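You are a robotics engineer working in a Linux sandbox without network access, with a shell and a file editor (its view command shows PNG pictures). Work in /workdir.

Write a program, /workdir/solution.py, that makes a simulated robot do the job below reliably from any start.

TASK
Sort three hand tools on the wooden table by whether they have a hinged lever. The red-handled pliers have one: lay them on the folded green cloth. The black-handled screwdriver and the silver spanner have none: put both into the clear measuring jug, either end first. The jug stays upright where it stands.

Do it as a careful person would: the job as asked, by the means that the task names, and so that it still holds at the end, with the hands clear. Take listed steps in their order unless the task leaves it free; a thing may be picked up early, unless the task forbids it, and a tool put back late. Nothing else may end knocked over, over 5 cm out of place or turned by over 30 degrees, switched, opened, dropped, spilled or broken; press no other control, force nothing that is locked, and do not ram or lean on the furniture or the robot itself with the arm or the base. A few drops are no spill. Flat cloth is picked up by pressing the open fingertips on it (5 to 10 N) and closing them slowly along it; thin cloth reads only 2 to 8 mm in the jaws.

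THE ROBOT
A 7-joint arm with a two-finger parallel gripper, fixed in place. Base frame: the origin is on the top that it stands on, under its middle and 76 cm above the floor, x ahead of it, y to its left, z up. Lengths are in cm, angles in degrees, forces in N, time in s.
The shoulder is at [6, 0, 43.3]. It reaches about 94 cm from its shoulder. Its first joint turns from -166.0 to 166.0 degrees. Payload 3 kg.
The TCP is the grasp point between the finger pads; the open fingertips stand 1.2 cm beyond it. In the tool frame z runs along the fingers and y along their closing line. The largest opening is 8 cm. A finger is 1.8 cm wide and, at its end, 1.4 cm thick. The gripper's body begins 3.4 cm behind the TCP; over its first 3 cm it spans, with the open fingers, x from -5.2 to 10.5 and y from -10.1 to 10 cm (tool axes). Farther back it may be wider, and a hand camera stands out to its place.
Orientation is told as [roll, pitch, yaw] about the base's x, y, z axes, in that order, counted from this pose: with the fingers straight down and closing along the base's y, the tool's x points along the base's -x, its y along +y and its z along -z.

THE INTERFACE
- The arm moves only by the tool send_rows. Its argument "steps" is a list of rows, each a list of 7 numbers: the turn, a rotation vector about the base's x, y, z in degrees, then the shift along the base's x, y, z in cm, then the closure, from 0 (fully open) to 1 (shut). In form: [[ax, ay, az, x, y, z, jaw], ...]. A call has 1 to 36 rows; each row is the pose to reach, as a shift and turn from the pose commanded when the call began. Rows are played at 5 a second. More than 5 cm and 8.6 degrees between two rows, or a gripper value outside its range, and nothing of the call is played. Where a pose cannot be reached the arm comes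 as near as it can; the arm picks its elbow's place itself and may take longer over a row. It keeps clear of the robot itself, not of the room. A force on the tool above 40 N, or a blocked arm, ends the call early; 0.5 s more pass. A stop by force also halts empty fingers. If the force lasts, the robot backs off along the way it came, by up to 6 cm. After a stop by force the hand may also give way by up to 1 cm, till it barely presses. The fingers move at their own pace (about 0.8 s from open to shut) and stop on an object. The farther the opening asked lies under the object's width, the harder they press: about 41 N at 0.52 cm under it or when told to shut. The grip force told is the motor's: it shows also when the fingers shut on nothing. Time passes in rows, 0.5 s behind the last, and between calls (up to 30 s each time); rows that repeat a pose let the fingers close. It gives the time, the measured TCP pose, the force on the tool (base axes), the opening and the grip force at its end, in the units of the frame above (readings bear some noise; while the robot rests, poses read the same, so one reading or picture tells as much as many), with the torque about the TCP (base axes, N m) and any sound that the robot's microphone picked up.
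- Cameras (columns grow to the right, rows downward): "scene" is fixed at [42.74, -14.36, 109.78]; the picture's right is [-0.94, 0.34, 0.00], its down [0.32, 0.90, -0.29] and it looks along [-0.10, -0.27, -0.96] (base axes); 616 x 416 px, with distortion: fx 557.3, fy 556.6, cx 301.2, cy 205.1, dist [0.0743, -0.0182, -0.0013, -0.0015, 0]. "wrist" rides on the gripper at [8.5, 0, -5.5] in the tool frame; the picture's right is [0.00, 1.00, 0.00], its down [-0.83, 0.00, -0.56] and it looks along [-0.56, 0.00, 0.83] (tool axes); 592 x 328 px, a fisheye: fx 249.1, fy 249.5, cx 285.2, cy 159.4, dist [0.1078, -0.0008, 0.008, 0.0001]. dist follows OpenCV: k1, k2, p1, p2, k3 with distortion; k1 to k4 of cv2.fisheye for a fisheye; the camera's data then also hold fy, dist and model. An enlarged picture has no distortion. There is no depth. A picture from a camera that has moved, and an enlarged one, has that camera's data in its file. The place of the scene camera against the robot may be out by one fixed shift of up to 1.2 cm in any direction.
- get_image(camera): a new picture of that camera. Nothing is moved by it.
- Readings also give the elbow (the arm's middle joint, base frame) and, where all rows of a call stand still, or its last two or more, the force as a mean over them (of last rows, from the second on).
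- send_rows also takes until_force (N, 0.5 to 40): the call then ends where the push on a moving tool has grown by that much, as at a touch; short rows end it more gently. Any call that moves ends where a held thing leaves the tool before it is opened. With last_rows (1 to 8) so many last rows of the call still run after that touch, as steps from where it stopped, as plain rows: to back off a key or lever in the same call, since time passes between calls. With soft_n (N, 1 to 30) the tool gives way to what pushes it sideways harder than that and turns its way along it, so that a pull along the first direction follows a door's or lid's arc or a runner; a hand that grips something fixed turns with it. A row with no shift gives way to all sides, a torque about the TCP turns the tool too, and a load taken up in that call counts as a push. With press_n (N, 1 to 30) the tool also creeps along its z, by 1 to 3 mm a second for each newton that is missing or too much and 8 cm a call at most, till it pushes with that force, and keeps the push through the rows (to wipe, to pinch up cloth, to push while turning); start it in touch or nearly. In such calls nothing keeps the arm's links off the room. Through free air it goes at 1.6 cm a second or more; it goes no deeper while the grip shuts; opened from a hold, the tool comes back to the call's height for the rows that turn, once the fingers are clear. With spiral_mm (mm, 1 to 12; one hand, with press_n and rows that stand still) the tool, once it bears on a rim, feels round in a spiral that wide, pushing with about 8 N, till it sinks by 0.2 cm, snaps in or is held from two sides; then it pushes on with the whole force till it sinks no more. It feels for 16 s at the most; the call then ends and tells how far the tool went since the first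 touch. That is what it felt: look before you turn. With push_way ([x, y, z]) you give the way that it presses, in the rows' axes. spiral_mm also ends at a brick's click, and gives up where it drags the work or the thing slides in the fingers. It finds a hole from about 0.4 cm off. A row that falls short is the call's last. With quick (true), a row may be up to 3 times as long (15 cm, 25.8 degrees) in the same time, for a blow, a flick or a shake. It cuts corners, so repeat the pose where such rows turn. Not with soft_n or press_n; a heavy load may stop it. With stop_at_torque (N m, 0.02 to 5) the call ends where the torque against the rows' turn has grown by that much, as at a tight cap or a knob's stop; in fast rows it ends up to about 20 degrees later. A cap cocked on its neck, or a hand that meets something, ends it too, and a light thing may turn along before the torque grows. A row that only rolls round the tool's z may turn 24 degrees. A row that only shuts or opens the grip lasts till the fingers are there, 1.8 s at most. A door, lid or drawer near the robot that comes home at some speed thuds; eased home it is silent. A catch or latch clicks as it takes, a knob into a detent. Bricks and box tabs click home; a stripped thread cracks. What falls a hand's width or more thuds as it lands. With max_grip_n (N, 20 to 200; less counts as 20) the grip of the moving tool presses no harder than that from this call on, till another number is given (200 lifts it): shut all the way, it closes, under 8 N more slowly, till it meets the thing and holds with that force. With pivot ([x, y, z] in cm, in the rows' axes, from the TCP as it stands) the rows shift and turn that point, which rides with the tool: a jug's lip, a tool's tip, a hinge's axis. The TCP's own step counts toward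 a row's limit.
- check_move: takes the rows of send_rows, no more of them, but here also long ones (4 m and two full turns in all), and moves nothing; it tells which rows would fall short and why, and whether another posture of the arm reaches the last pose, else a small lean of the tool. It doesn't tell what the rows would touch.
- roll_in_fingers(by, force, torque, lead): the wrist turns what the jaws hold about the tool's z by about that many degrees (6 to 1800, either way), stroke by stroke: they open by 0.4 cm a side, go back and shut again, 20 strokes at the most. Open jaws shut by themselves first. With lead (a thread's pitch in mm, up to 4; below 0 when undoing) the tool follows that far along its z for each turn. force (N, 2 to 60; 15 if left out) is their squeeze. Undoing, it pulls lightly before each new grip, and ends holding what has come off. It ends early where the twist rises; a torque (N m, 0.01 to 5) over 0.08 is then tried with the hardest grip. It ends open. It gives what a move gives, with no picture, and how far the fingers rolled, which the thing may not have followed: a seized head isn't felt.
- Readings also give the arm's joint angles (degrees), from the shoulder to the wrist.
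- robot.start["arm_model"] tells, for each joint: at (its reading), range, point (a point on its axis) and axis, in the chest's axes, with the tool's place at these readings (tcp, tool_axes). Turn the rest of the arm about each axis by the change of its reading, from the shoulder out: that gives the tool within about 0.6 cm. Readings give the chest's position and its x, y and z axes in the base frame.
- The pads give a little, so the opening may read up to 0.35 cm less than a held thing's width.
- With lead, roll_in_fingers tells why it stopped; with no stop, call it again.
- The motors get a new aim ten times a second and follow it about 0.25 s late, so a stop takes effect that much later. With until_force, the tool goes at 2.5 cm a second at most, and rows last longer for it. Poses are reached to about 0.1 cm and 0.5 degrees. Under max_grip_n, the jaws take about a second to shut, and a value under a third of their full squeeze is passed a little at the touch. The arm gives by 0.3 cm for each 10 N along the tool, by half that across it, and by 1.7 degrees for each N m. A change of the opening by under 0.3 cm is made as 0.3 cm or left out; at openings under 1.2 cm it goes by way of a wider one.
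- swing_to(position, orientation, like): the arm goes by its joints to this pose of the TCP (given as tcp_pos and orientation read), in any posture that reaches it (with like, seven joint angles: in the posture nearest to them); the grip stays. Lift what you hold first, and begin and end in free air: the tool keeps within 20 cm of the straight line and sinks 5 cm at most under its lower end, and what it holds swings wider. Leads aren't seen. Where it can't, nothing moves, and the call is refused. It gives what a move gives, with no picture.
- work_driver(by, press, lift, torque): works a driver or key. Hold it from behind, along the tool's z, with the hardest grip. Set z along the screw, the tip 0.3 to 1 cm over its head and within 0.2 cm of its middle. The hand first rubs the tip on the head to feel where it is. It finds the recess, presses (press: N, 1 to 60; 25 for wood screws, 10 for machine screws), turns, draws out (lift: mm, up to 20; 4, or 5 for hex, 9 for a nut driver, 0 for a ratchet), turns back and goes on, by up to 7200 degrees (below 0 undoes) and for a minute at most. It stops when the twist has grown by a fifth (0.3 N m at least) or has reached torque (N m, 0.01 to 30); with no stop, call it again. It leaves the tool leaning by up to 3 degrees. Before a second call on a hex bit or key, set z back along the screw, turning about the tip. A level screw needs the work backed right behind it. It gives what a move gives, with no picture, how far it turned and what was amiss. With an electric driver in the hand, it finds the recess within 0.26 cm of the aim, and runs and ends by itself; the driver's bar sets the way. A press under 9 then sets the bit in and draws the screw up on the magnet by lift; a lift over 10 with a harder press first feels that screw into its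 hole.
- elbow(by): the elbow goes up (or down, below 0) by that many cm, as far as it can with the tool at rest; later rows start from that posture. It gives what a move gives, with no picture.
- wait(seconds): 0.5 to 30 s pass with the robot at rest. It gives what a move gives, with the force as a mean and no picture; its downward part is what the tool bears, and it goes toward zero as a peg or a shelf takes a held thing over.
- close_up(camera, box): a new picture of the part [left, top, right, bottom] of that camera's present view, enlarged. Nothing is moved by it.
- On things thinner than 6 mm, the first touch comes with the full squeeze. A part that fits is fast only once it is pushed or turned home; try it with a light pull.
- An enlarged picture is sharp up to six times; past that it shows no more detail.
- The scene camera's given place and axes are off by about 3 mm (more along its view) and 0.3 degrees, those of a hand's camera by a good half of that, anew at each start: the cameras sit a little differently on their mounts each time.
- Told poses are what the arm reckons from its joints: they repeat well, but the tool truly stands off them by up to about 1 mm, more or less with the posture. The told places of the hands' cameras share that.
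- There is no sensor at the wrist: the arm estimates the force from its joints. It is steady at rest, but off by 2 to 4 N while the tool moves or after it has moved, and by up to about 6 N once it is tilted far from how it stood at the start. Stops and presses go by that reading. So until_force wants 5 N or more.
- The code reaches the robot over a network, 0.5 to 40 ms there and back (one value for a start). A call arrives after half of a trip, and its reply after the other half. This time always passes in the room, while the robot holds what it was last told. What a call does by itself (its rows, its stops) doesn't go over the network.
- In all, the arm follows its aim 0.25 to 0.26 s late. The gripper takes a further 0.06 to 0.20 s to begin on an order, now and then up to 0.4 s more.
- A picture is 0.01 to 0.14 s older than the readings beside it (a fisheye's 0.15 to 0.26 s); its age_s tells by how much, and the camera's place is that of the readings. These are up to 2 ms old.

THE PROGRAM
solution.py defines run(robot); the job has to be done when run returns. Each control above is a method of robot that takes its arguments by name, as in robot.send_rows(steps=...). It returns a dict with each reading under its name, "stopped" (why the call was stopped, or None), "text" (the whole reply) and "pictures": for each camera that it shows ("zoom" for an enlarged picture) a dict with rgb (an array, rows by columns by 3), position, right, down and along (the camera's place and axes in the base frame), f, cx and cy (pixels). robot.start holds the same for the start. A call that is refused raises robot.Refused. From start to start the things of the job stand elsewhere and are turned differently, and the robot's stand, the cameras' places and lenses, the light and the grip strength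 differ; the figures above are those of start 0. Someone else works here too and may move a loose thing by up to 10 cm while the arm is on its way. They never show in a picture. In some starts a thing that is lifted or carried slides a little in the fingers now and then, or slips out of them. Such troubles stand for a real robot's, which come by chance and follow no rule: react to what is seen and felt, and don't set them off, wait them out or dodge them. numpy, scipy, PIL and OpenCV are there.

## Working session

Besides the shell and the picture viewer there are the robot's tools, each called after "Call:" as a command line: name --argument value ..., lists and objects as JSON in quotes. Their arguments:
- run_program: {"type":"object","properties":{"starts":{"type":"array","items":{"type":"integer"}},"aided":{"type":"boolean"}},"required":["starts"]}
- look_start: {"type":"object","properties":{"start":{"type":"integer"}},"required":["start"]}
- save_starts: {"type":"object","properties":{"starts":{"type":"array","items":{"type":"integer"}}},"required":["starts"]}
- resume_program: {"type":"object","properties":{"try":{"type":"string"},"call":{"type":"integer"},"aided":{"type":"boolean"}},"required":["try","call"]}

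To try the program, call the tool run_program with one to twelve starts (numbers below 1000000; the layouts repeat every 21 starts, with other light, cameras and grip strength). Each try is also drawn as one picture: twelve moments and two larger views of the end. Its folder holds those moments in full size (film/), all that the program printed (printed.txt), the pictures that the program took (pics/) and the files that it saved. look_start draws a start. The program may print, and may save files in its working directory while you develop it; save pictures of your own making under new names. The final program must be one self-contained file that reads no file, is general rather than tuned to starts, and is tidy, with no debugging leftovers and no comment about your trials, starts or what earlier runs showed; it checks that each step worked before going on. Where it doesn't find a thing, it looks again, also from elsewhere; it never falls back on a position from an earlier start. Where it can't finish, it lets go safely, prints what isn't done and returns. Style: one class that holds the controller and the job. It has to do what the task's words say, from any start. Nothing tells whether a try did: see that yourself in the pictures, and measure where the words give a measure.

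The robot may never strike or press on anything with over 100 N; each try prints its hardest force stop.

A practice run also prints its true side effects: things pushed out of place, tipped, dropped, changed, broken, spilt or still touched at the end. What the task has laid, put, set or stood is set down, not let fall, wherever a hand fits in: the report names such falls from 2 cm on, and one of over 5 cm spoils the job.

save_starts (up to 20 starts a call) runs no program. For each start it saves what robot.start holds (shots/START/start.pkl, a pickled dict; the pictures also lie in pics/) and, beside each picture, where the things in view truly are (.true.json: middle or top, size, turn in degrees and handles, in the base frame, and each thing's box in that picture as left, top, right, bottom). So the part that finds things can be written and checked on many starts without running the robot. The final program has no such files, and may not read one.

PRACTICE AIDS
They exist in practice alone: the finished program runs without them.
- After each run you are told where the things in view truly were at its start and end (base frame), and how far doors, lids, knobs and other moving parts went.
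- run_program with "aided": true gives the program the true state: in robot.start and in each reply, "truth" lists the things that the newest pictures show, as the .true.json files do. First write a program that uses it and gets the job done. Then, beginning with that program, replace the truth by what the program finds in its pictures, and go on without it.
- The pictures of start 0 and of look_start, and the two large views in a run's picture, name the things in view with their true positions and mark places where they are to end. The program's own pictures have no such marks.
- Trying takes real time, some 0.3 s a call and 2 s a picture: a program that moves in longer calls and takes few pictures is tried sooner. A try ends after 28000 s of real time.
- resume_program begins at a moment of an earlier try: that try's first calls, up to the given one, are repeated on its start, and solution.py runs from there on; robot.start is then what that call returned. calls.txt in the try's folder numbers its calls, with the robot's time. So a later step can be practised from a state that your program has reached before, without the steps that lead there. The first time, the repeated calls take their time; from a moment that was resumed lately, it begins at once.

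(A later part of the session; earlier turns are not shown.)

```bash
cd /workdir; cat dev/src/10_head.py dev/src/20_vision.py
```

```text
"""Lay the pliers on the green cloth; put the spanner and the screwdriver into the jug.

Lengths are in cm and angles in degrees. A thing's pose is (x, y, yaw) on the table, a hand pose
is a position and a rotation matrix whose columns are the tool's axes, all in the base frame.
"""
import itertools
from collections import Counter, namedtuple

import cv2
import numpy as np
from scipy import ndimage
from scipy.spatial.transform import Rotation

UP = np.array([0.0, 0.0, 1.0])
FINGERS_DOWN = np.diag([-1.0, 1.0, -1.0])
MAX_OPENING = 8.0
LOOK_HEIGHT = 10.0
TOUCH = 8.0
MAX_STEPS = 30
MAX_RELOCATIONS = 5
# How far round the middle of the scene camera's picture things are looked for.
SEARCH_REACH = 70

# The hand as boxes (low corner, high corner) in the tool frame; fingers from their pad's face.
HAND_BOXES = [((-2.1, -10.2, -10.5), (2.1, 10.2, -3.4)), ((-5.2, -1.7, -11.0), (-2.1, 1.7, -4.6)),
              ((7.5, -1.5, -8.4), (9.6, 1.5, -4.8)), ((9.6, -1.5, -7.8), (11.0, 1.5, -6.2)),
              ((2.1, -0.6, -10.0), (7.5, 0.6, -7.0)),
              ((-4.5, -4.5, -18.0), (4.5, 4.5, -10.5)), ((0.0, -9.0, -15.5), (8.5, 0.0, -11.0))]
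FINGER_BOXES = [((-0.9, 0.0, -0.8), (0.9, 1.4, 1.2)), ((-1.05, 0.4, -3.4), (1.05, 2.6, -0.8))]
# The robot's stand (plate, post) as boxes in the base frame.
STAND_BOXES = [((-20.0, -13.2, 6.0), (15.2, 21.7, 10.0)), ((-19.0, 13.0, 10.0), (-13.0, 19.0, 150.0))]

JUG_HEIGHT, JUG_RIM, JUG_FOOT, JUG_FLOOR = 14.5, 5.95, 5.0, 0.4
JUG_SPOUT, JUG_HANDLE, JUG_HANDLE_TOP = 7.3, 10.1, 13.6
# Half length, half width and height of the things that lie flat.
SIZES = {"pliers": (8.6, 2.55, 1.6), "screwdriver": (9.45, 1.55, 2.75),
         "spanner": (8.65, 1.45, 0.9), "cloth": (8.05, 8.4, 2.1)}

# A tone is a log colour as brightness, red against green and green against blue.
TO_TONE = np.float32([[0.3, 1, 0], [0.5, -1, 1], [0.2, 0, -1]])
GREYISH_BROWN = (4.95, 0.07, 0.11)
# How a surface differs from the table, as weights on its tone.
RED, GREEN, BLACK, STEEL = (0, 2.5, 0), (0, -3.0, 0), (-2.0, 0, 0), (0, -10.0, -10.0)
# The parts of each thing: look, height and the left half of the outline, with the outside on
# its left. A thing's x axis points to the pliers' nose, the driver's tip, the spanner's open end.
OUTLINES = {
    "pliers": [(RED, 1.0, [(1.5, 0.75), (-2, 1.25), (-5, 1.48), (-8.6, 1.5), (-8.6, 2.55), (-5, 2.68),
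                           (-2, 2.47), (1.5, 2.15), (1.5, 0.75)]),
               (STEEL, 1.0, [(3.2, 1.2), (6.8, 1.2), (8.6, 0.6), (8.6, 0)])],
    "screwdriver": [(BLACK, 1.5, [(-9.45, 0), (-9.45, 1.35), (-3, 1.55), (-0.6, 0.95), (1.3, 1.2), (1.3, 0.5)]),
                    (STEEL, 1.4, [(2, 0.25), (9.2, 0.25)])],
    "spanner": [(STEEL, 0.7, [(-8.65, 0), (-8.35, 0.73), (-7.6, 1.03), (-6.7, 0.58), (-2, 0.55)]),
                (STEEL, 0.5, [(-2, 0.55), (3, 0.62), (5.9, 0.85)]),
                (STEEL, 0.5, [(5.9, 0.85), (6.6, 1.35), (7.4, 1.47), (8.4, 1.0)])],
    "cloth": [(GREEN, 1.5, [(-8, 0), (-8, 8.2), (8, 8.2), (8, 0)])]}

# Where the pliers' hinge is; their halves may lie spread by an angle about it.
HINGE = 4.6
# The middle of the dark hole in the spanner's ring.
RING = np.array([-7.6, 0.0, 0.8])
# A point of each thing that shows the look of its first part.
ANCHORS = {"pliers": (-4, 2, 0), "screwdriver": (-5, 0, 0), "spanner": (0, 0, 0), "cloth": (0, 0, 0)}
TOOLS = ("pliers", "spanner", "screwdriver")

# Grips across a tool as (x, width there, cost): near its balance point to carry it "flat", at
# one end to hold it "upright", and wherever the fingers can get at it to "slide" it on the table.
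GRIPS = {
    "flat": {"pliers": [(0.6, 4.9, 0.0), (-1.2, 5.1, 0.5), (-3.0, 5.3, 1.2)],
             "screwdriver": [(-4.0, 3.1, 0.0), (-6.0, 3.1, 0.3), (-8.0, 3.0, 0.9)],
             "spanner": [(0.3, 1.2, 0.0), (-1.0, 1.15, 0.8), (1.6, 1.25, 0.8)]},
    "upright": {"screwdriver": [(-6.6, 3.1, 0.0), (-7.6, 3.1, 0.2)],
                "spanner": [(-7.6, 2.05, 0.0)]},
    "slide": {"pliers": [(6.0, 2.4, 0.0), (-7.0, 5.2, 0.0)],
              "screwdriver": [(-8.0, 3.0, 0.0), (-4.0, 3.1, 0.0), (0.0, 2.1, 0.2), (4.0, 0.55, 0.5),
                              (7.5, 0.55, 0.7)],
              "spanner": [(-7.6, 2.05, 0.0), (-4.0, 1.15, 0.0), (4.0, 1.4, 0.0), (7.2, 2.9, 0.2)]}}
# Where there is no room to grip a tool, the fingertips rake it sideways: (x, y of the side that they
# push on, opening). The pliers can also be hooked between their handles.
RAKES = {"pliers": [(-0.5, 2.45, 2.0), (-6.5, -1.5, 0.0)], "screwdriver": [(-3.0, 1.55, 3.0)],
         "spanner": [(0.0, 0.7, 5.0)]}
# The tools that go into the jug as chains of balls: distance from the lower end, offset to the side, radius.
BALLS = {"spanner": np.array([(0.8, -1, 0.5), (0.8, 1, 0.5), (4, 0, 0.7), (6.5, 0, 0.6), (9, 0, 0.6), (11.5, 0, 0.6),
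                              (14, 0, 0.6), (16.3, 0, 1.05)]),
         "screwdriver": np.array([(0.3, 0, 0.3), (3, 0, 0.3), (6, 0, 0.3), (9.2, 0, 1.2), (12, 0, 1.55),
                                  (15, 0, 1.55), (17.6, 0, 1.5)])}
GOALS = {"pliers": "cloth", "spanner": "jug", "screwdriver": "jug"}
FINAL_USE = {"pliers": "flat", "spanner": "upright", "screwdriver": "upright"}
# What is tried first. The screwdriver's tip finds its way past the spanner more easily than the reverse.
ORDER = [("pliers", "deliver"), ("pliers", "lay aside"), ("spanner", "deliver"), ("spanner", "lay aside"),
         ("spanner", "slide"), ("screwdriver", "deliver"), ("screwdriver", "lay aside"), ("screwdriver", "slide"),
         ("pliers", "slide")]
# The score from which a thing counts as seen: anywhere, from near where it is expected, and in the jug.
SURE = {"pliers": 0.62, "screwdriver": 0.6, "spanner": 0.58, "cloth": 0.5, "jug": 0.55}
SURE_NEAR = {"pliers": 0.55, "screwdriver": 0.45, "spanner": 0.27, "cloth": 0.42, "jug": 0.36}
SURE_IN_JUG = {"screwdriver": 0.55, "spanner": 0.15}

# The grid on which the clutter is mapped: its low corner and its cells of 1 cm.
GRID_LOW, GRID_SHAPE = np.array([-30.0, -110.0, 0.0]), (150, 220, 48)

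# A tool in the hand: its frame in the hand's, its width in the grip, the opening that frees it and,
# if it is only raked, the one way in its own frame that it can be pushed.
Hold = namedtuple("Hold", "name position axes width opening push", defaults=[None])
# A hand pose at the work, and the points through which the TCP leaves it.
Move = namedtuple("Move", "cost position axes way")


def unit(v):
    v = np.asarray(v, float)
    return v / (np.linalg.norm(v, axis=-1, keepdims=True) + 1e-12)


def heading(yaw):
    """The level unit vector(s) at a yaw."""
    a = np.radians(yaw)
    return np.stack([np.cos(a), np.sin(a), np.zeros_like(a)], -1)


def bearing(v):
    return np.degrees(np.arctan2(v[..., 1], v[..., 0]))


def wrap(angle, period=360.0):
    return (angle + period / 2) % period - period / 2


def turn(axis, angle):
    """Rotation matrices about an axis, one for each angle."""
    vectors = np.radians(np.asarray(angle, float))[..., None] * np.asarray(axis, float)
    return Rotation.from_rotvec(vectors.reshape(-1, 3)).as_matrix().reshape(vectors.shape + (3,))


def aim(yaw, tilt):
    """Hand axes with the camera behind the fingers as seen along yaw, the fingers tilted ahead."""
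    return turn(UP, yaw) @ turn([0, -1, 0], tilt) @ FINGERS_DOWN


def yaw_and_swing(axes):
    """Hand axes as the yaw of the upright hand and the rotation vector that then tilts it."""
    fingers = axes[..., 2]
    swing = unit(np.cross(fingers, UP)) * np.arccos(np.clip(-fingers[..., 2:], -1, 1))
    return bearing(Rotation.from_rotvec(-swing).apply(-axes[..., 0])), swing


def placed(points, position, axes):
    """Local points (m, 3) in the base frame, for any stack of frames."""
    return points @ np.swapaxes(axes, -1, -2) + np.asarray(position)[..., None, :]


def frame_of(pose):
    """Position and axes of poses on the table."""
    pose = np.asarray(pose, float)
    return pose[..., :3] * [1, 1, 0], turn(UP, pose[..., 2])


def spread_out(points, spreads):
    """Points (m, 3) of the shut pliers, for each angle by which they are spread."""
    sideways = np.sign(points[:, 1:2]) * np.abs(points[:, :1] - HINGE) * [0, 1, 0]
    return points + np.tan(np.radians(spreads) / 2)[..., None, None] * sideways


def combinations(*values):
    """One flat array for each list of values, so that every combination occurs once."""
    return [a.ravel() for a in np.meshgrid(*values, indexing="ij")]


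def box_skin(low, high, spacing):
    ticks = [np.linspace(a, b, int(np.ceil((b - a) / spacing)) + 1) for a, b in zip(low, high)]
    points = np.stack(combinations(*ticks), -1)
    return points[(np.isclose(points, low) | np.isclose(points, high)).any(1)]


def box_distance(points, low, high):
    """Distance of points from a box; below zero inside it."""
    beyond = [np.maximum(a - values, values - b) for a, b, values in zip(low, high, np.moveaxis(points, -1, 0))]
    return np.sqrt(sum(np.maximum(part, 0) ** 2 for part in beyond)) + np.minimum(np.max(beyond, 0), 0)


def tool_points(name):
    length, width, height = SIZES[name]
    return box_skin((-length, -width, 0), (length, width, height), 2.0)


def hand_boxes(opening):
    boxes = list(HAND_BOXES)
    for (x0, y0, z0), (x1, y1, z1) in FINGER_BOXES:
        boxes.append(((x0, y0 + opening / 2, z0), (x1, y1 + opening / 2, z1)))
        boxes.append(((x0, -y1 - opening / 2, z0), (x1, -y0 - opening / 2, z1)))
    return boxes


def hand_points(opening, spacing=2.0):
    return np.vstack([box_skin(low, high, spacing) for low, high in hand_boxes(opening)])


def project(view, points):
    """Pixel places (..., 2) of points in a picture; far outside for those that it cannot show."""
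    offsets = np.float32(points - view["position"])
    x, y, z = np.tensordot(np.float32([view["right"], view["down"], view["along"]]), offsets, (1, -1))
    k = [float(value) for value in view.get("dist", ())]
    if view.get("model") == "fisheye":
        r = np.hypot(x, y) + 1e-9
        t = np.arctan2(r, z)
        gain = t * np.polyval(np.float32([*k[3::-1], 1.0]), t * t) / r
        a, b, shown = x * gain, y * gain, t < 1.0
    else:
        a, b = x / np.maximum(z, 1e-3), y / np.maximum(z, 1e-3)
        r2 = a * a + b * b
        shown = r2 < 3.0
        if k:
            r2 = np.minimum(r2, 3.0)
            gain = 1 + r2 * (k[0] + r2 * (k[1] + r2 * k[4]))
            a, b = (a * gain + 2 * k[2] * a * b + k[3] * (r2 + 2 * a * a),
                    b * gain + 2 * k[3] * a * b + k[2] * (r2 + 2 * b * b))
    pixels = np.stack([view["cx"] + view["f"] * a, view["cy"] + view.get("fy", view["f"]) * b], -1)
    return np.where(shown[..., None], pixels, -1000.0).astype(np.float32)


def sample(image, pixels):
    """An image's values at pixel places (..., 2); NaN outside of it."""
    flat = pixels.reshape(-1, 2)
    rows = np.resize(flat, (len(flat) // 1024 + 1, 1024, 2))
    values = cv2.remap(image, rows, None, cv2.INTER_LINEAR, borderValue=(np.nan,) * 4)
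    return values.reshape(-1, *image.shape[2:])[:len(flat)].reshape(pixels.shape[:-1] + image.shape[2:])


def silhouette(view, bodies):
    """The pixels that convex bodies, each given by points on it, cover or nearly cover."""
    covered = np.zeros(view["rgb"].shape[:2], np.uint8)
    for points in bodies:
        pixels = project(view, points)
        pixels = pixels[pixels[:, 0] > -1000]
        if len(pixels):
            cv2.fillConvexPoly(covered, cv2.convexHull(pixels.astype(np.int32)), 1)
    return cv2.dilate(covered, np.ones((9, 9))) > 0


def camera_error(view, position, axes, gap):
    """How far the wrist camera sits below its told place, going by the dark fingertips; NaN if in doubt."""
    edge = np.stack(combinations([0.75], np.outer([-1, 1], gap / 2 + np.arange(0.15, 0.8, 0.1)), [1.08]), -1)
    errors = np.arange(-0.7, 0.7, 0.02)
    inside, outside = (sample(view["colour"], project(view, placed(
        edge + way * UP, position - errors[:, None] * view["down"], axes))).mean(-1) for way in (-0.07, 0.07))
    scores = np.tanh(outside - inside).mean(1)
    return errors[scores.argmax()] if scores.max() > 0.35 else np.nan


def table_grid(centre, reach, step):
    """Points on the table (rows along y, columns along x) within a square round a centre."""
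    ticks = np.arange(-reach, reach + step / 2, step)
    x, y = np.meshgrid(centre[0] + ticks, centre[1] + ticks)
    return np.stack([x, y, np.zeros_like(x)], -1)


def along_rays(view, ground, height):
    """Where the rays from a camera to points of the table's plane pass a height."""
    return ground + (view["position"] - ground) * (np.asarray(height)[..., None] / view["position"][2])


def surface_heights(views, ground, step):
    """The height at which each ray of the first view meets something, by a plane sweep.

    The floor reads as below zero; NaN stands where the views do not overlap.
    """
    levels = np.concatenate([[-76.0], np.arange(0, 0.6 * views[0]["position"][2])])
    window = int(2.2 / step) | 1
    first = sample(views[0]["colour"], project(views[0], ground))
    exposures = [np.nanmedian(sample(view["colour"], project(view, ground)) - first) for view in views[1:]]
    costs = []
    for level in levels:
        points = along_rays(views[0], ground, level)
        total, weight = 0.0, 0.0
        for view, exposure in zip(views[1:], exposures):
            change = sample(view["colour"], project(view, points)) - first - exposure
            shown = np.isfinite(change[..., 0]).astype(np.float32)
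            change = np.nan_to_num(change).astype(np.float32)
            drift = np.clip(cv2.blur(change, (2 * window + 1,) * 2), -0.08, 0.08)
            total = total + np.minimum(np.abs(change - drift).mean(-1), 0.25) * shown
            weight = weight + shown
        share = cv2.blur(weight, (window, window))
        near = cv2.blur(total, (window, window)) / (share + 1e-6)
        wide = cv2.blur(total, (3 * window,) * 2) / (cv2.blur(weight, (3 * window,) * 2) + 1e-6)
        costs.append(np.where(share > 0.8, (near + 0.25 * wide + 0.006) * (1.4 - 0.2 * share), np.nan))
    costs = np.array(costs)
    known = np.isfinite(costs[1])
    handicap = np.where(levels < 0, 1.15, 1 + 0.06 * np.minimum(levels, 4) + 0.015 * levels)
    heights = levels[(np.nan_to_num(costs, nan=9.0) * handicap[:, None, None]).argmin(0)]
    return np.where(known, ndimage.median_filter(heights, window), np.nan)


def table_tone(tones, guess, spreads):
    """The table's tone among these, sought within ever smaller spreads from a guess.

    A wide spread takes in the floor as well, which is the redder and yellower of the two.
    """
    tones = tones.reshape(-1, 3)
    for spread in spreads:
        near = tones[(np.abs(tones - guess) < (0.55, spread, spread)).all(-1)]
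        guess = np.quantile(near, 0.25 if spread > 0.1 else 0.5, axis=0) if len(near) else guess
    return np.float32(guess)


def wooden(tone):
    """Where a picture shows the smooth table or the yellower floor."""
    shown = np.isfinite(tone[..., 0])
    change = np.nan_to_num(tone)
    light, red, yellow = np.moveaxis(cv2.GaussianBlur(change, (0, 0), 0.8), -1, 0)
    white = light - 2 * red - 2 * yellow > 0.4
    coloured = ((light < -0.45) | (yellow < -0.09) | (yellow > 0.5)
                | (np.abs(red - 0.25 * np.maximum(yellow, 0)) > 0.085))
    levels = np.uint8(np.clip(128 + 100 * change[..., 0], 0, 255))
    speckled = cv2.blur(np.float32(cv2.absdiff(levels, cv2.medianBlur(levels, 9)) > 7), (11, 11)) > 0.4
    other = cv2.morphologyEx(np.uint8(coloured | speckled), cv2.MORPH_OPEN, np.ones((3, 3)))
    other = cv2.morphologyEx(other | white, cv2.MORPH_CLOSE, np.ones((9, 9))) > 0
    labels, _ = ndimage.label(~other & shown)
    return (labels > 0) & (np.bincount(labels.ravel())[labels] > 2500)
```

```bash
cd /workdir; cat dev/src/25_detect.py
```

```text
def outline(corners, height, spacing):
    """Points along a half outline and its mirror image, with their outward normals."""
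    corners = np.array(corners, float)
    marks = np.concatenate([[0], np.cumsum(np.linalg.norm(np.diff(corners, axis=0), axis=1))])
    count = int(np.ceil(marks[-1] / spacing))
    places = (np.arange(count) + 0.5) / count * marks[-1]
    points = np.stack([np.interp(places, marks, corners[:, 0]), np.interp(places, marks, corners[:, 1]),
                       np.full(count, height)], -1)
    normals = unit(np.diff(corners, axis=0))[np.searchsorted(marks, places) - 1] @ [[0, 1, 0], [-1, 0, 0]]
    return np.vstack([points, points * [1, -1, 1]]), np.vstack([normals, normals * [1, -1, 1]])


def tone_at(view, points):
    return sample(view["tone"], project(view, points))


def shown_mean(values, leniency=0.75):
    """The mean along the last axis; what is not shown counts a little against it."""
    shown = np.isfinite(values)
    return np.nansum(values, -1) / (leniency * shown.sum(-1) + (1 - leniency) * shown.shape[-1])


def bell(*deviations):
    """Near one while all scaled deviations are under about a half, and near zero from one on."""
    return np.exp(-sum(np.square(np.square(deviation)) for deviation in deviations))


def table_likeness(tone):
    """One for the table, shaded or not, and nearly so for the floor beside it; else toward zero."""
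    light, red, yellow = np.moveaxis(tone, -1, 0)
    floor = np.clip(yellow, 0, 0.4)
    return bell((light + 0.05) / 0.55, (red - 0.25 * floor) / 0.09, (yellow - floor) / 0.1) * (1 - floor / 2)


def match(view, name, positions, axes, margin, spacing, partly=False, spreads=0.0):
    """How well a thing's outline shows in a picture, up to 1, for a stack of frames.

    With `partly`, what is hidden or out of view hardly counts against it.
    """
    parts = []
    for look, height, corners in OUTLINES[name]:
        points, normals = outline(corners, height, spacing)
        depth = np.minimum(margin, np.minimum(np.abs(points[:, 1:2]) + normals[:, :1] ** 2, 0.6))
        points = spread_out(points, spreads)
        inside = tone_at(view, placed(points - depth * normals, positions, axes))
        outside = tone_at(view, placed(points + margin * normals, positions, axes))
        light, red, yellow = np.moveaxis(inside, -1, 0)
        contrast = (inside - outside) @ np.float32(look)
        if look == STEEL:
            contrast = (contrast + 1.5 * np.abs(light - outside[..., 0])) * bell(np.minimum(light, 0) / 0.7)
        edges = np.tanh(contrast)
        if look in (STEEL, BLACK):
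            edges *= bell((red + 0.06) / 0.18, (yellow + 0.08) / 0.2)
        if name in ("spanner", "screwdriver"):
            edges *= table_likeness(outside)
        parts.append(edges)
    if partly:
        whole = shown_mean(np.concatenate(parts, -1), 0.92)
        scores = [np.where(np.isfinite(edges).mean(-1) > 0.4, shown_mean(edges, 0.92), whole) for edges in parts]
        return (whole + np.min(scores, 0)) / 2
    scores = [shown_mean(edges) for edges in parts]
    score = (np.mean(scores, 0) + np.min(scores, 0)) / 2
    if name == "spanner":
        # Cables and rails look alike, but go on past its ends.
        beyond = np.stack(combinations([-11.5, -10.5, -9.6, 9.6, 10.5, 11.5], [-0.7, 0, 0.7], [0.0]), -1)
        bare = np.nan_to_num(table_likeness(tone_at(view, placed(beyond, positions, axes))), nan=0.8)
        score *= 0.4 + 0.6 * np.minimum(bare[..., :9].mean(-1), bare[..., 9:].mean(-1))
    return score


def jug_match(view, centres, margin, count, partly):
    """How well the silhouette of the jug, a little darker than what lies behind it, shows."""
    camera = view["position"]
    normals = heading(np.arange(count) * 360 / count)
    feet = centres[:, None] + JUG_FOOT * normals
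    rims = centres[:, None] + JUG_RIM * normals + JUG_HEIGHT * UP
    rims = camera + (rims - camera) * camera[2] / (camera[2] - JUG_HEIGHT)
    points = np.where(((rims - feet) * normals).sum(-1, keepdims=True) > 0, rims, feet)
    # The straight sides between the foot's arc and the rim's.
    jumps = np.roll(points, -1, 1) - points
    sides = np.argsort(np.linalg.norm(jumps, axis=-1), 1)[:, -2:].repeat(count // 12, 1)
    rows = np.arange(len(centres))[:, None]
    parts = np.tile((np.arange(count // 12) + 0.5) / (count // 12), 2)[:, None]
    points = np.concatenate([points, points[rows, sides] + parts * jumps[rows, sides]], 1)
    normals = np.concatenate([np.broadcast_to(normals, feet.shape), np.cross(unit(jumps[rows, sides]), UP)], 1)
    steps = tone_at(view, points - margin * normals) - tone_at(view, points + margin * normals)
    darker = np.tanh(-steps[..., 0] / 0.1) * np.exp(-(steps[..., 0] / 0.6) ** 2 - (steps[..., 1:] ** 2).sum(-1) / 0.04)
    return shown_mean(darker, 0.92 if partly else 0.75)


def pose_score(view, name, poses, margin, spacing=0.8, partly=False):
    """How well a thing shows at poses to which the pliers' spread is added as a fourth number."""
    positions, axes = frame_of(poses)
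    if name == "jug":
        return jug_match(view, positions, margin, 12 * int(4 / spacing), partly)
    return match(view, name, positions, axes, margin, spacing, partly, np.abs(poses[:, 3]))


def climb(score, start, strides, rounds):
    """A local maximum of a function of stacked vectors, by ever finer grids round the best."""
    best = np.array(start, float)
    offsets = np.stack(combinations(*[[0, -1, -0.5, 0.5, 1] if s else [0] for s in strides]), -1) * strides
    for done in range(rounds):
        trials = best + offsets * 0.55 ** done
        values = score(trials)
        best = trials[values.argmax()]
    return best, values.max()


def polish(view, name, pose, margin, partly=False):
    """The best pose of a thing close by a given one, and its score."""
    strides = [0.8, 0.8, 5 * (name != "jug"), 4 * (name == "pliers")]
    return climb(lambda poses: pose_score(view, name, poses, margin, partly=partly), pose, strides, 3)


def candidates(view, name, centre, reach):
    """The likeliest poses of a thing within a square round a centre, as (score, pose), best first."""
    step = {"jug": 1.0, "cloth": 1.0}.get(name, 0.4)
    ground = table_grid(centre, reach, step)
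    if name == "jug":
        poses = ground[np.isfinite(sample(view["colour"], project(view, ground))[..., 0])] @ np.eye(3, 4)
    else:
        look, height, _ = OUTLINES[name][0]
        tone = cv2.GaussianBlur(np.nan_to_num(tone_at(view, ground + height * UP)), (0, 0), 0.7)
        feature = tone @ look
        size = 25 if name == "cloth" else 13
        peaks = cv2.morphologyEx(feature, cv2.MORPH_TOPHAT, np.ones((size, size))) > 0.45
        if name in ("spanner", "screwdriver"):
            peaks &= cv2.blur(table_likeness(tone), (19, 19)) > 0.3
        if name == "spanner":
            peaks &= (ndimage.rank_filter(feature, -4, 3) <= feature) & (tone[..., 0] > -0.7)
        else:
            peaks &= np.indices(peaks.shape).sum(0) % 2 == 0
        yaws, spreads = combinations(np.arange(0, 180, 10) if name == "cloth" else np.arange(0, 360, 6),
                                     [0, 11, 22] if name == "pliers" else [0])
        anchors = placed(spread_out(np.array([ANCHORS[name]]), spreads), np.zeros(3), turn(UP, yaws))[:, 0]
        poses = ground[peaks][:, None] @ np.eye(3, 4) + np.column_stack([-anchors[:, :2], yaws, spreads])
        poses = poses.reshape(-1, 4)
    if not len(poses):
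        return []
    for spacing, keep in ((2.0, 600), (0.8, 100)):
        scores = np.concatenate([pose_score(view, name, part, 0.8, spacing)
                                 for part in np.array_split(poses, len(poses) // 5000 + 1)])
        poses = poses[np.argsort(-scores)[:keep]]
    found = []
    while len(poses) and len(found) < 4:
        pose, score = polish(view, name, poses[0], 0.6)
        found.append((score, pose))
        poses = poses[(np.linalg.norm((poses - pose)[:, :2], axis=1) > 3)
                      | (np.abs(wrap((poses - pose)[:, 2])) > 90) & (name in TOOLS)][1:]
    return sorted(found, key=lambda entry: -entry[0])


def handle_yaw(views, pose):
    """The direction of the jug's handle, a darker and greyer bar by the rim; None if in doubt."""
    yaws = np.arange(0, 360, 4)
    frames = frame_of(pose * [1, 1, 0] + yaws[:, None] * UP)
    inside = np.stack(combinations(np.arange(6.8, 9.4, 0.5), [-0.55, 0.55], [13.0]), -1)
    outside = np.vstack([inside * [1, 3.1, 1], [[10.9, -0.5, 13], [10.9, 0.5, 13]] * 2])
    inside = np.vstack([inside, inside[-2:], inside[-2:]])
    steps = np.array([tone_at(view, placed(inside, *frames)) - tone_at(view, placed(outside, *frames))
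                      for view in views])
    edges = np.tanh(steps @ [-8, -15, -15]) * bell(steps[..., 0] / 0.4, *np.moveaxis(steps[..., 1:] / 0.15, -1, 0))
    scores = shown_mean(edges).mean(0)
    best = yaws[scores.argmax()]
    rival = scores[np.abs(wrap(yaws - best)) > 25].max()
    return best if scores.max() > max(0.35, 1.4 * rival) else None


def standing_tool(views, name, jug):
    """How well a tool shows that stands in the jug, and where its top is, counted from the jug's foot.

    Steel mirrors the table there, so the screwdriver is told by its black handle and the spanner by
    the fine bright and dark marks on its upper end.
    """
    length, _, height = SIZES[name]
    yaws, insets, backs, asides = combinations(np.arange(0, 360, 5), np.arange(0, 5, 0.7),
                                               np.arange(-1, 4.6, 0.7), np.arange(-3, 3.1, 1.0))
    feet = asides[:, None] * heading(yaws + 90) - backs[:, None] * heading(yaws) + JUG_FLOOR * UP
    up = unit((JUG_RIM - 0.3 - height / 2 - insets[:, None]) * heading(yaws) + JUG_HEIGHT * UP - feet)
    spines = feet[:, None] + np.linspace(0, 2 * length - 1, 10)[:, None] * up[:, None]
    scores = []
    for view in views:
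        hidden = np.isnan(view["tone"][..., 0])
        light = np.exp(np.nan_to_num(view["tone"][..., 0]))
        size = int(1.6 * view["f"] / np.linalg.norm(view["position"] - jug * [1, 1, 0] - JUG_HEIGHT * UP)) | 1
        disc = cv2.getStructuringElement(cv2.MORPH_ELLIPSE, (size, size))
        if name == "spanner":
            marks = cv2.morphologyEx(light, cv2.MORPH_CLOSE, disc) - cv2.morphologyEx(light, cv2.MORPH_OPEN, disc)
        else:
            marks = np.clip(2 - 3 * light, 0, 1)
        marks = np.where(hidden, np.nan, cv2.blur(marks, (size, size)))
        telling = spines[:, -1:] if name == "spanner" else spines[:, 5:]
        scores.append(sample(marks, project(view, telling + jug * [1, 1, 0])).mean(1))
    # What lies on the table behind the rim does not show at one place of it in all views.
    scores = np.nan_to_num(np.fmin.reduce(scores)) * (1 - 0.08 * insets)
    offsets = np.hypot(backs, asides)
    best = np.where(offsets < JUG_FOOT - 0.3, scores - 0.005 * offsets, -1).argmax()
    return scores[best], spines[best, -1]


def fit_edges(view, name, pose):
    """A tool's pose fitted closely to the edges that show, and how clearly they then do."""
    parts = [outline(corners, height, 0.3) for _, height, corners in OUTLINES[name]]
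    if name == "spanner":
        parts.append(outline(heading(np.arange(0, 181, 20))[:, :2] * 0.68 + RING[:2], 0.9, 0.2))
    points, normals = map(np.vstack, zip(*parts))
    points = spread_out(points, abs(pose[3]))
    pixel = np.linalg.norm(placed(points, *frame_of(pose)) - view["position"], axis=1, keepdims=True) / view["f"]
    # The few edges across the tool count nearly as much as the many along it.
    weights = normals[:, :2] ** 2 / np.sum(normals[:, :2] ** 2, 0) @ [0.6, 1]

    def strength(poses, margin):
        frames, reach = frame_of(poses), normals * np.maximum(margin, 1.3 * pixel)
        steps = tone_at(view, placed(points - reach, *frames)) - tone_at(view, placed(points + reach, *frames))
        edges = np.nan_to_num(np.tanh(np.linalg.norm(steps * [3, 8, 8], axis=-1)), nan=0.3) @ weights
        if name == "spanner":
            hole = tone_at(view, placed(RING + 0.45 * heading(np.arange(0, 360, 45)), *frames))[..., 0]
            edges += 0.4 * np.nan_to_num(np.tanh(-2.5 * hole)).mean(-1)
        return edges

    for margin, stride in ((0.3, 0.6), (0.15, 0.24), (0.0, 0.09)):
        pose = climb(lambda poses: strength(poses, margin), pose, stride * np.array([1, 1, 5, 0]), 2)[0]
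    return pose, strength(pose[None], 0.15)[0]


def sharpen(view, name, pose):
    """A thing's pose on the table made exact."""
    if name in ("jug", "cloth"):
        return climb(lambda poses: pose_score(view, name, poses, 0.4, 0.4, partly=True), pose,
                     [0.4, 0.4, 2 * (name == "cloth"), 0], 3)[0]
    # The spanner's two ends look much alike, and its shank says little about its place along it.
    whole = np.isfinite(tone_at(view, placed(tool_points(name), *frame_of(pose)))).all()
    changes = itertools.product((0, -1.2, 1.2), (0, 180)) if name == "spanner" and whole else [(0, 0)]
    starts = [pose + [*along * heading(pose[2])[:2], yaw, 0] for along, yaw in changes]
    return max((fit_edges(view, name, start) for start in starts), key=lambda fit: fit[1])[0]


def is_near(pose, other, distance, angle=np.inf):
    return (other is not None and np.linalg.norm(pose[:2] - other[:2]) < distance
            and abs(wrap(pose[2] - other[2])) < angle)


def tool_parts(name):
    """Points on each convex part of a tool."""
    return [np.vstack([outline(corners, height, 0.5)[0] for height in (0, SIZES[name][2])])
            for _, _, corners in OUTLINES[name]]
```

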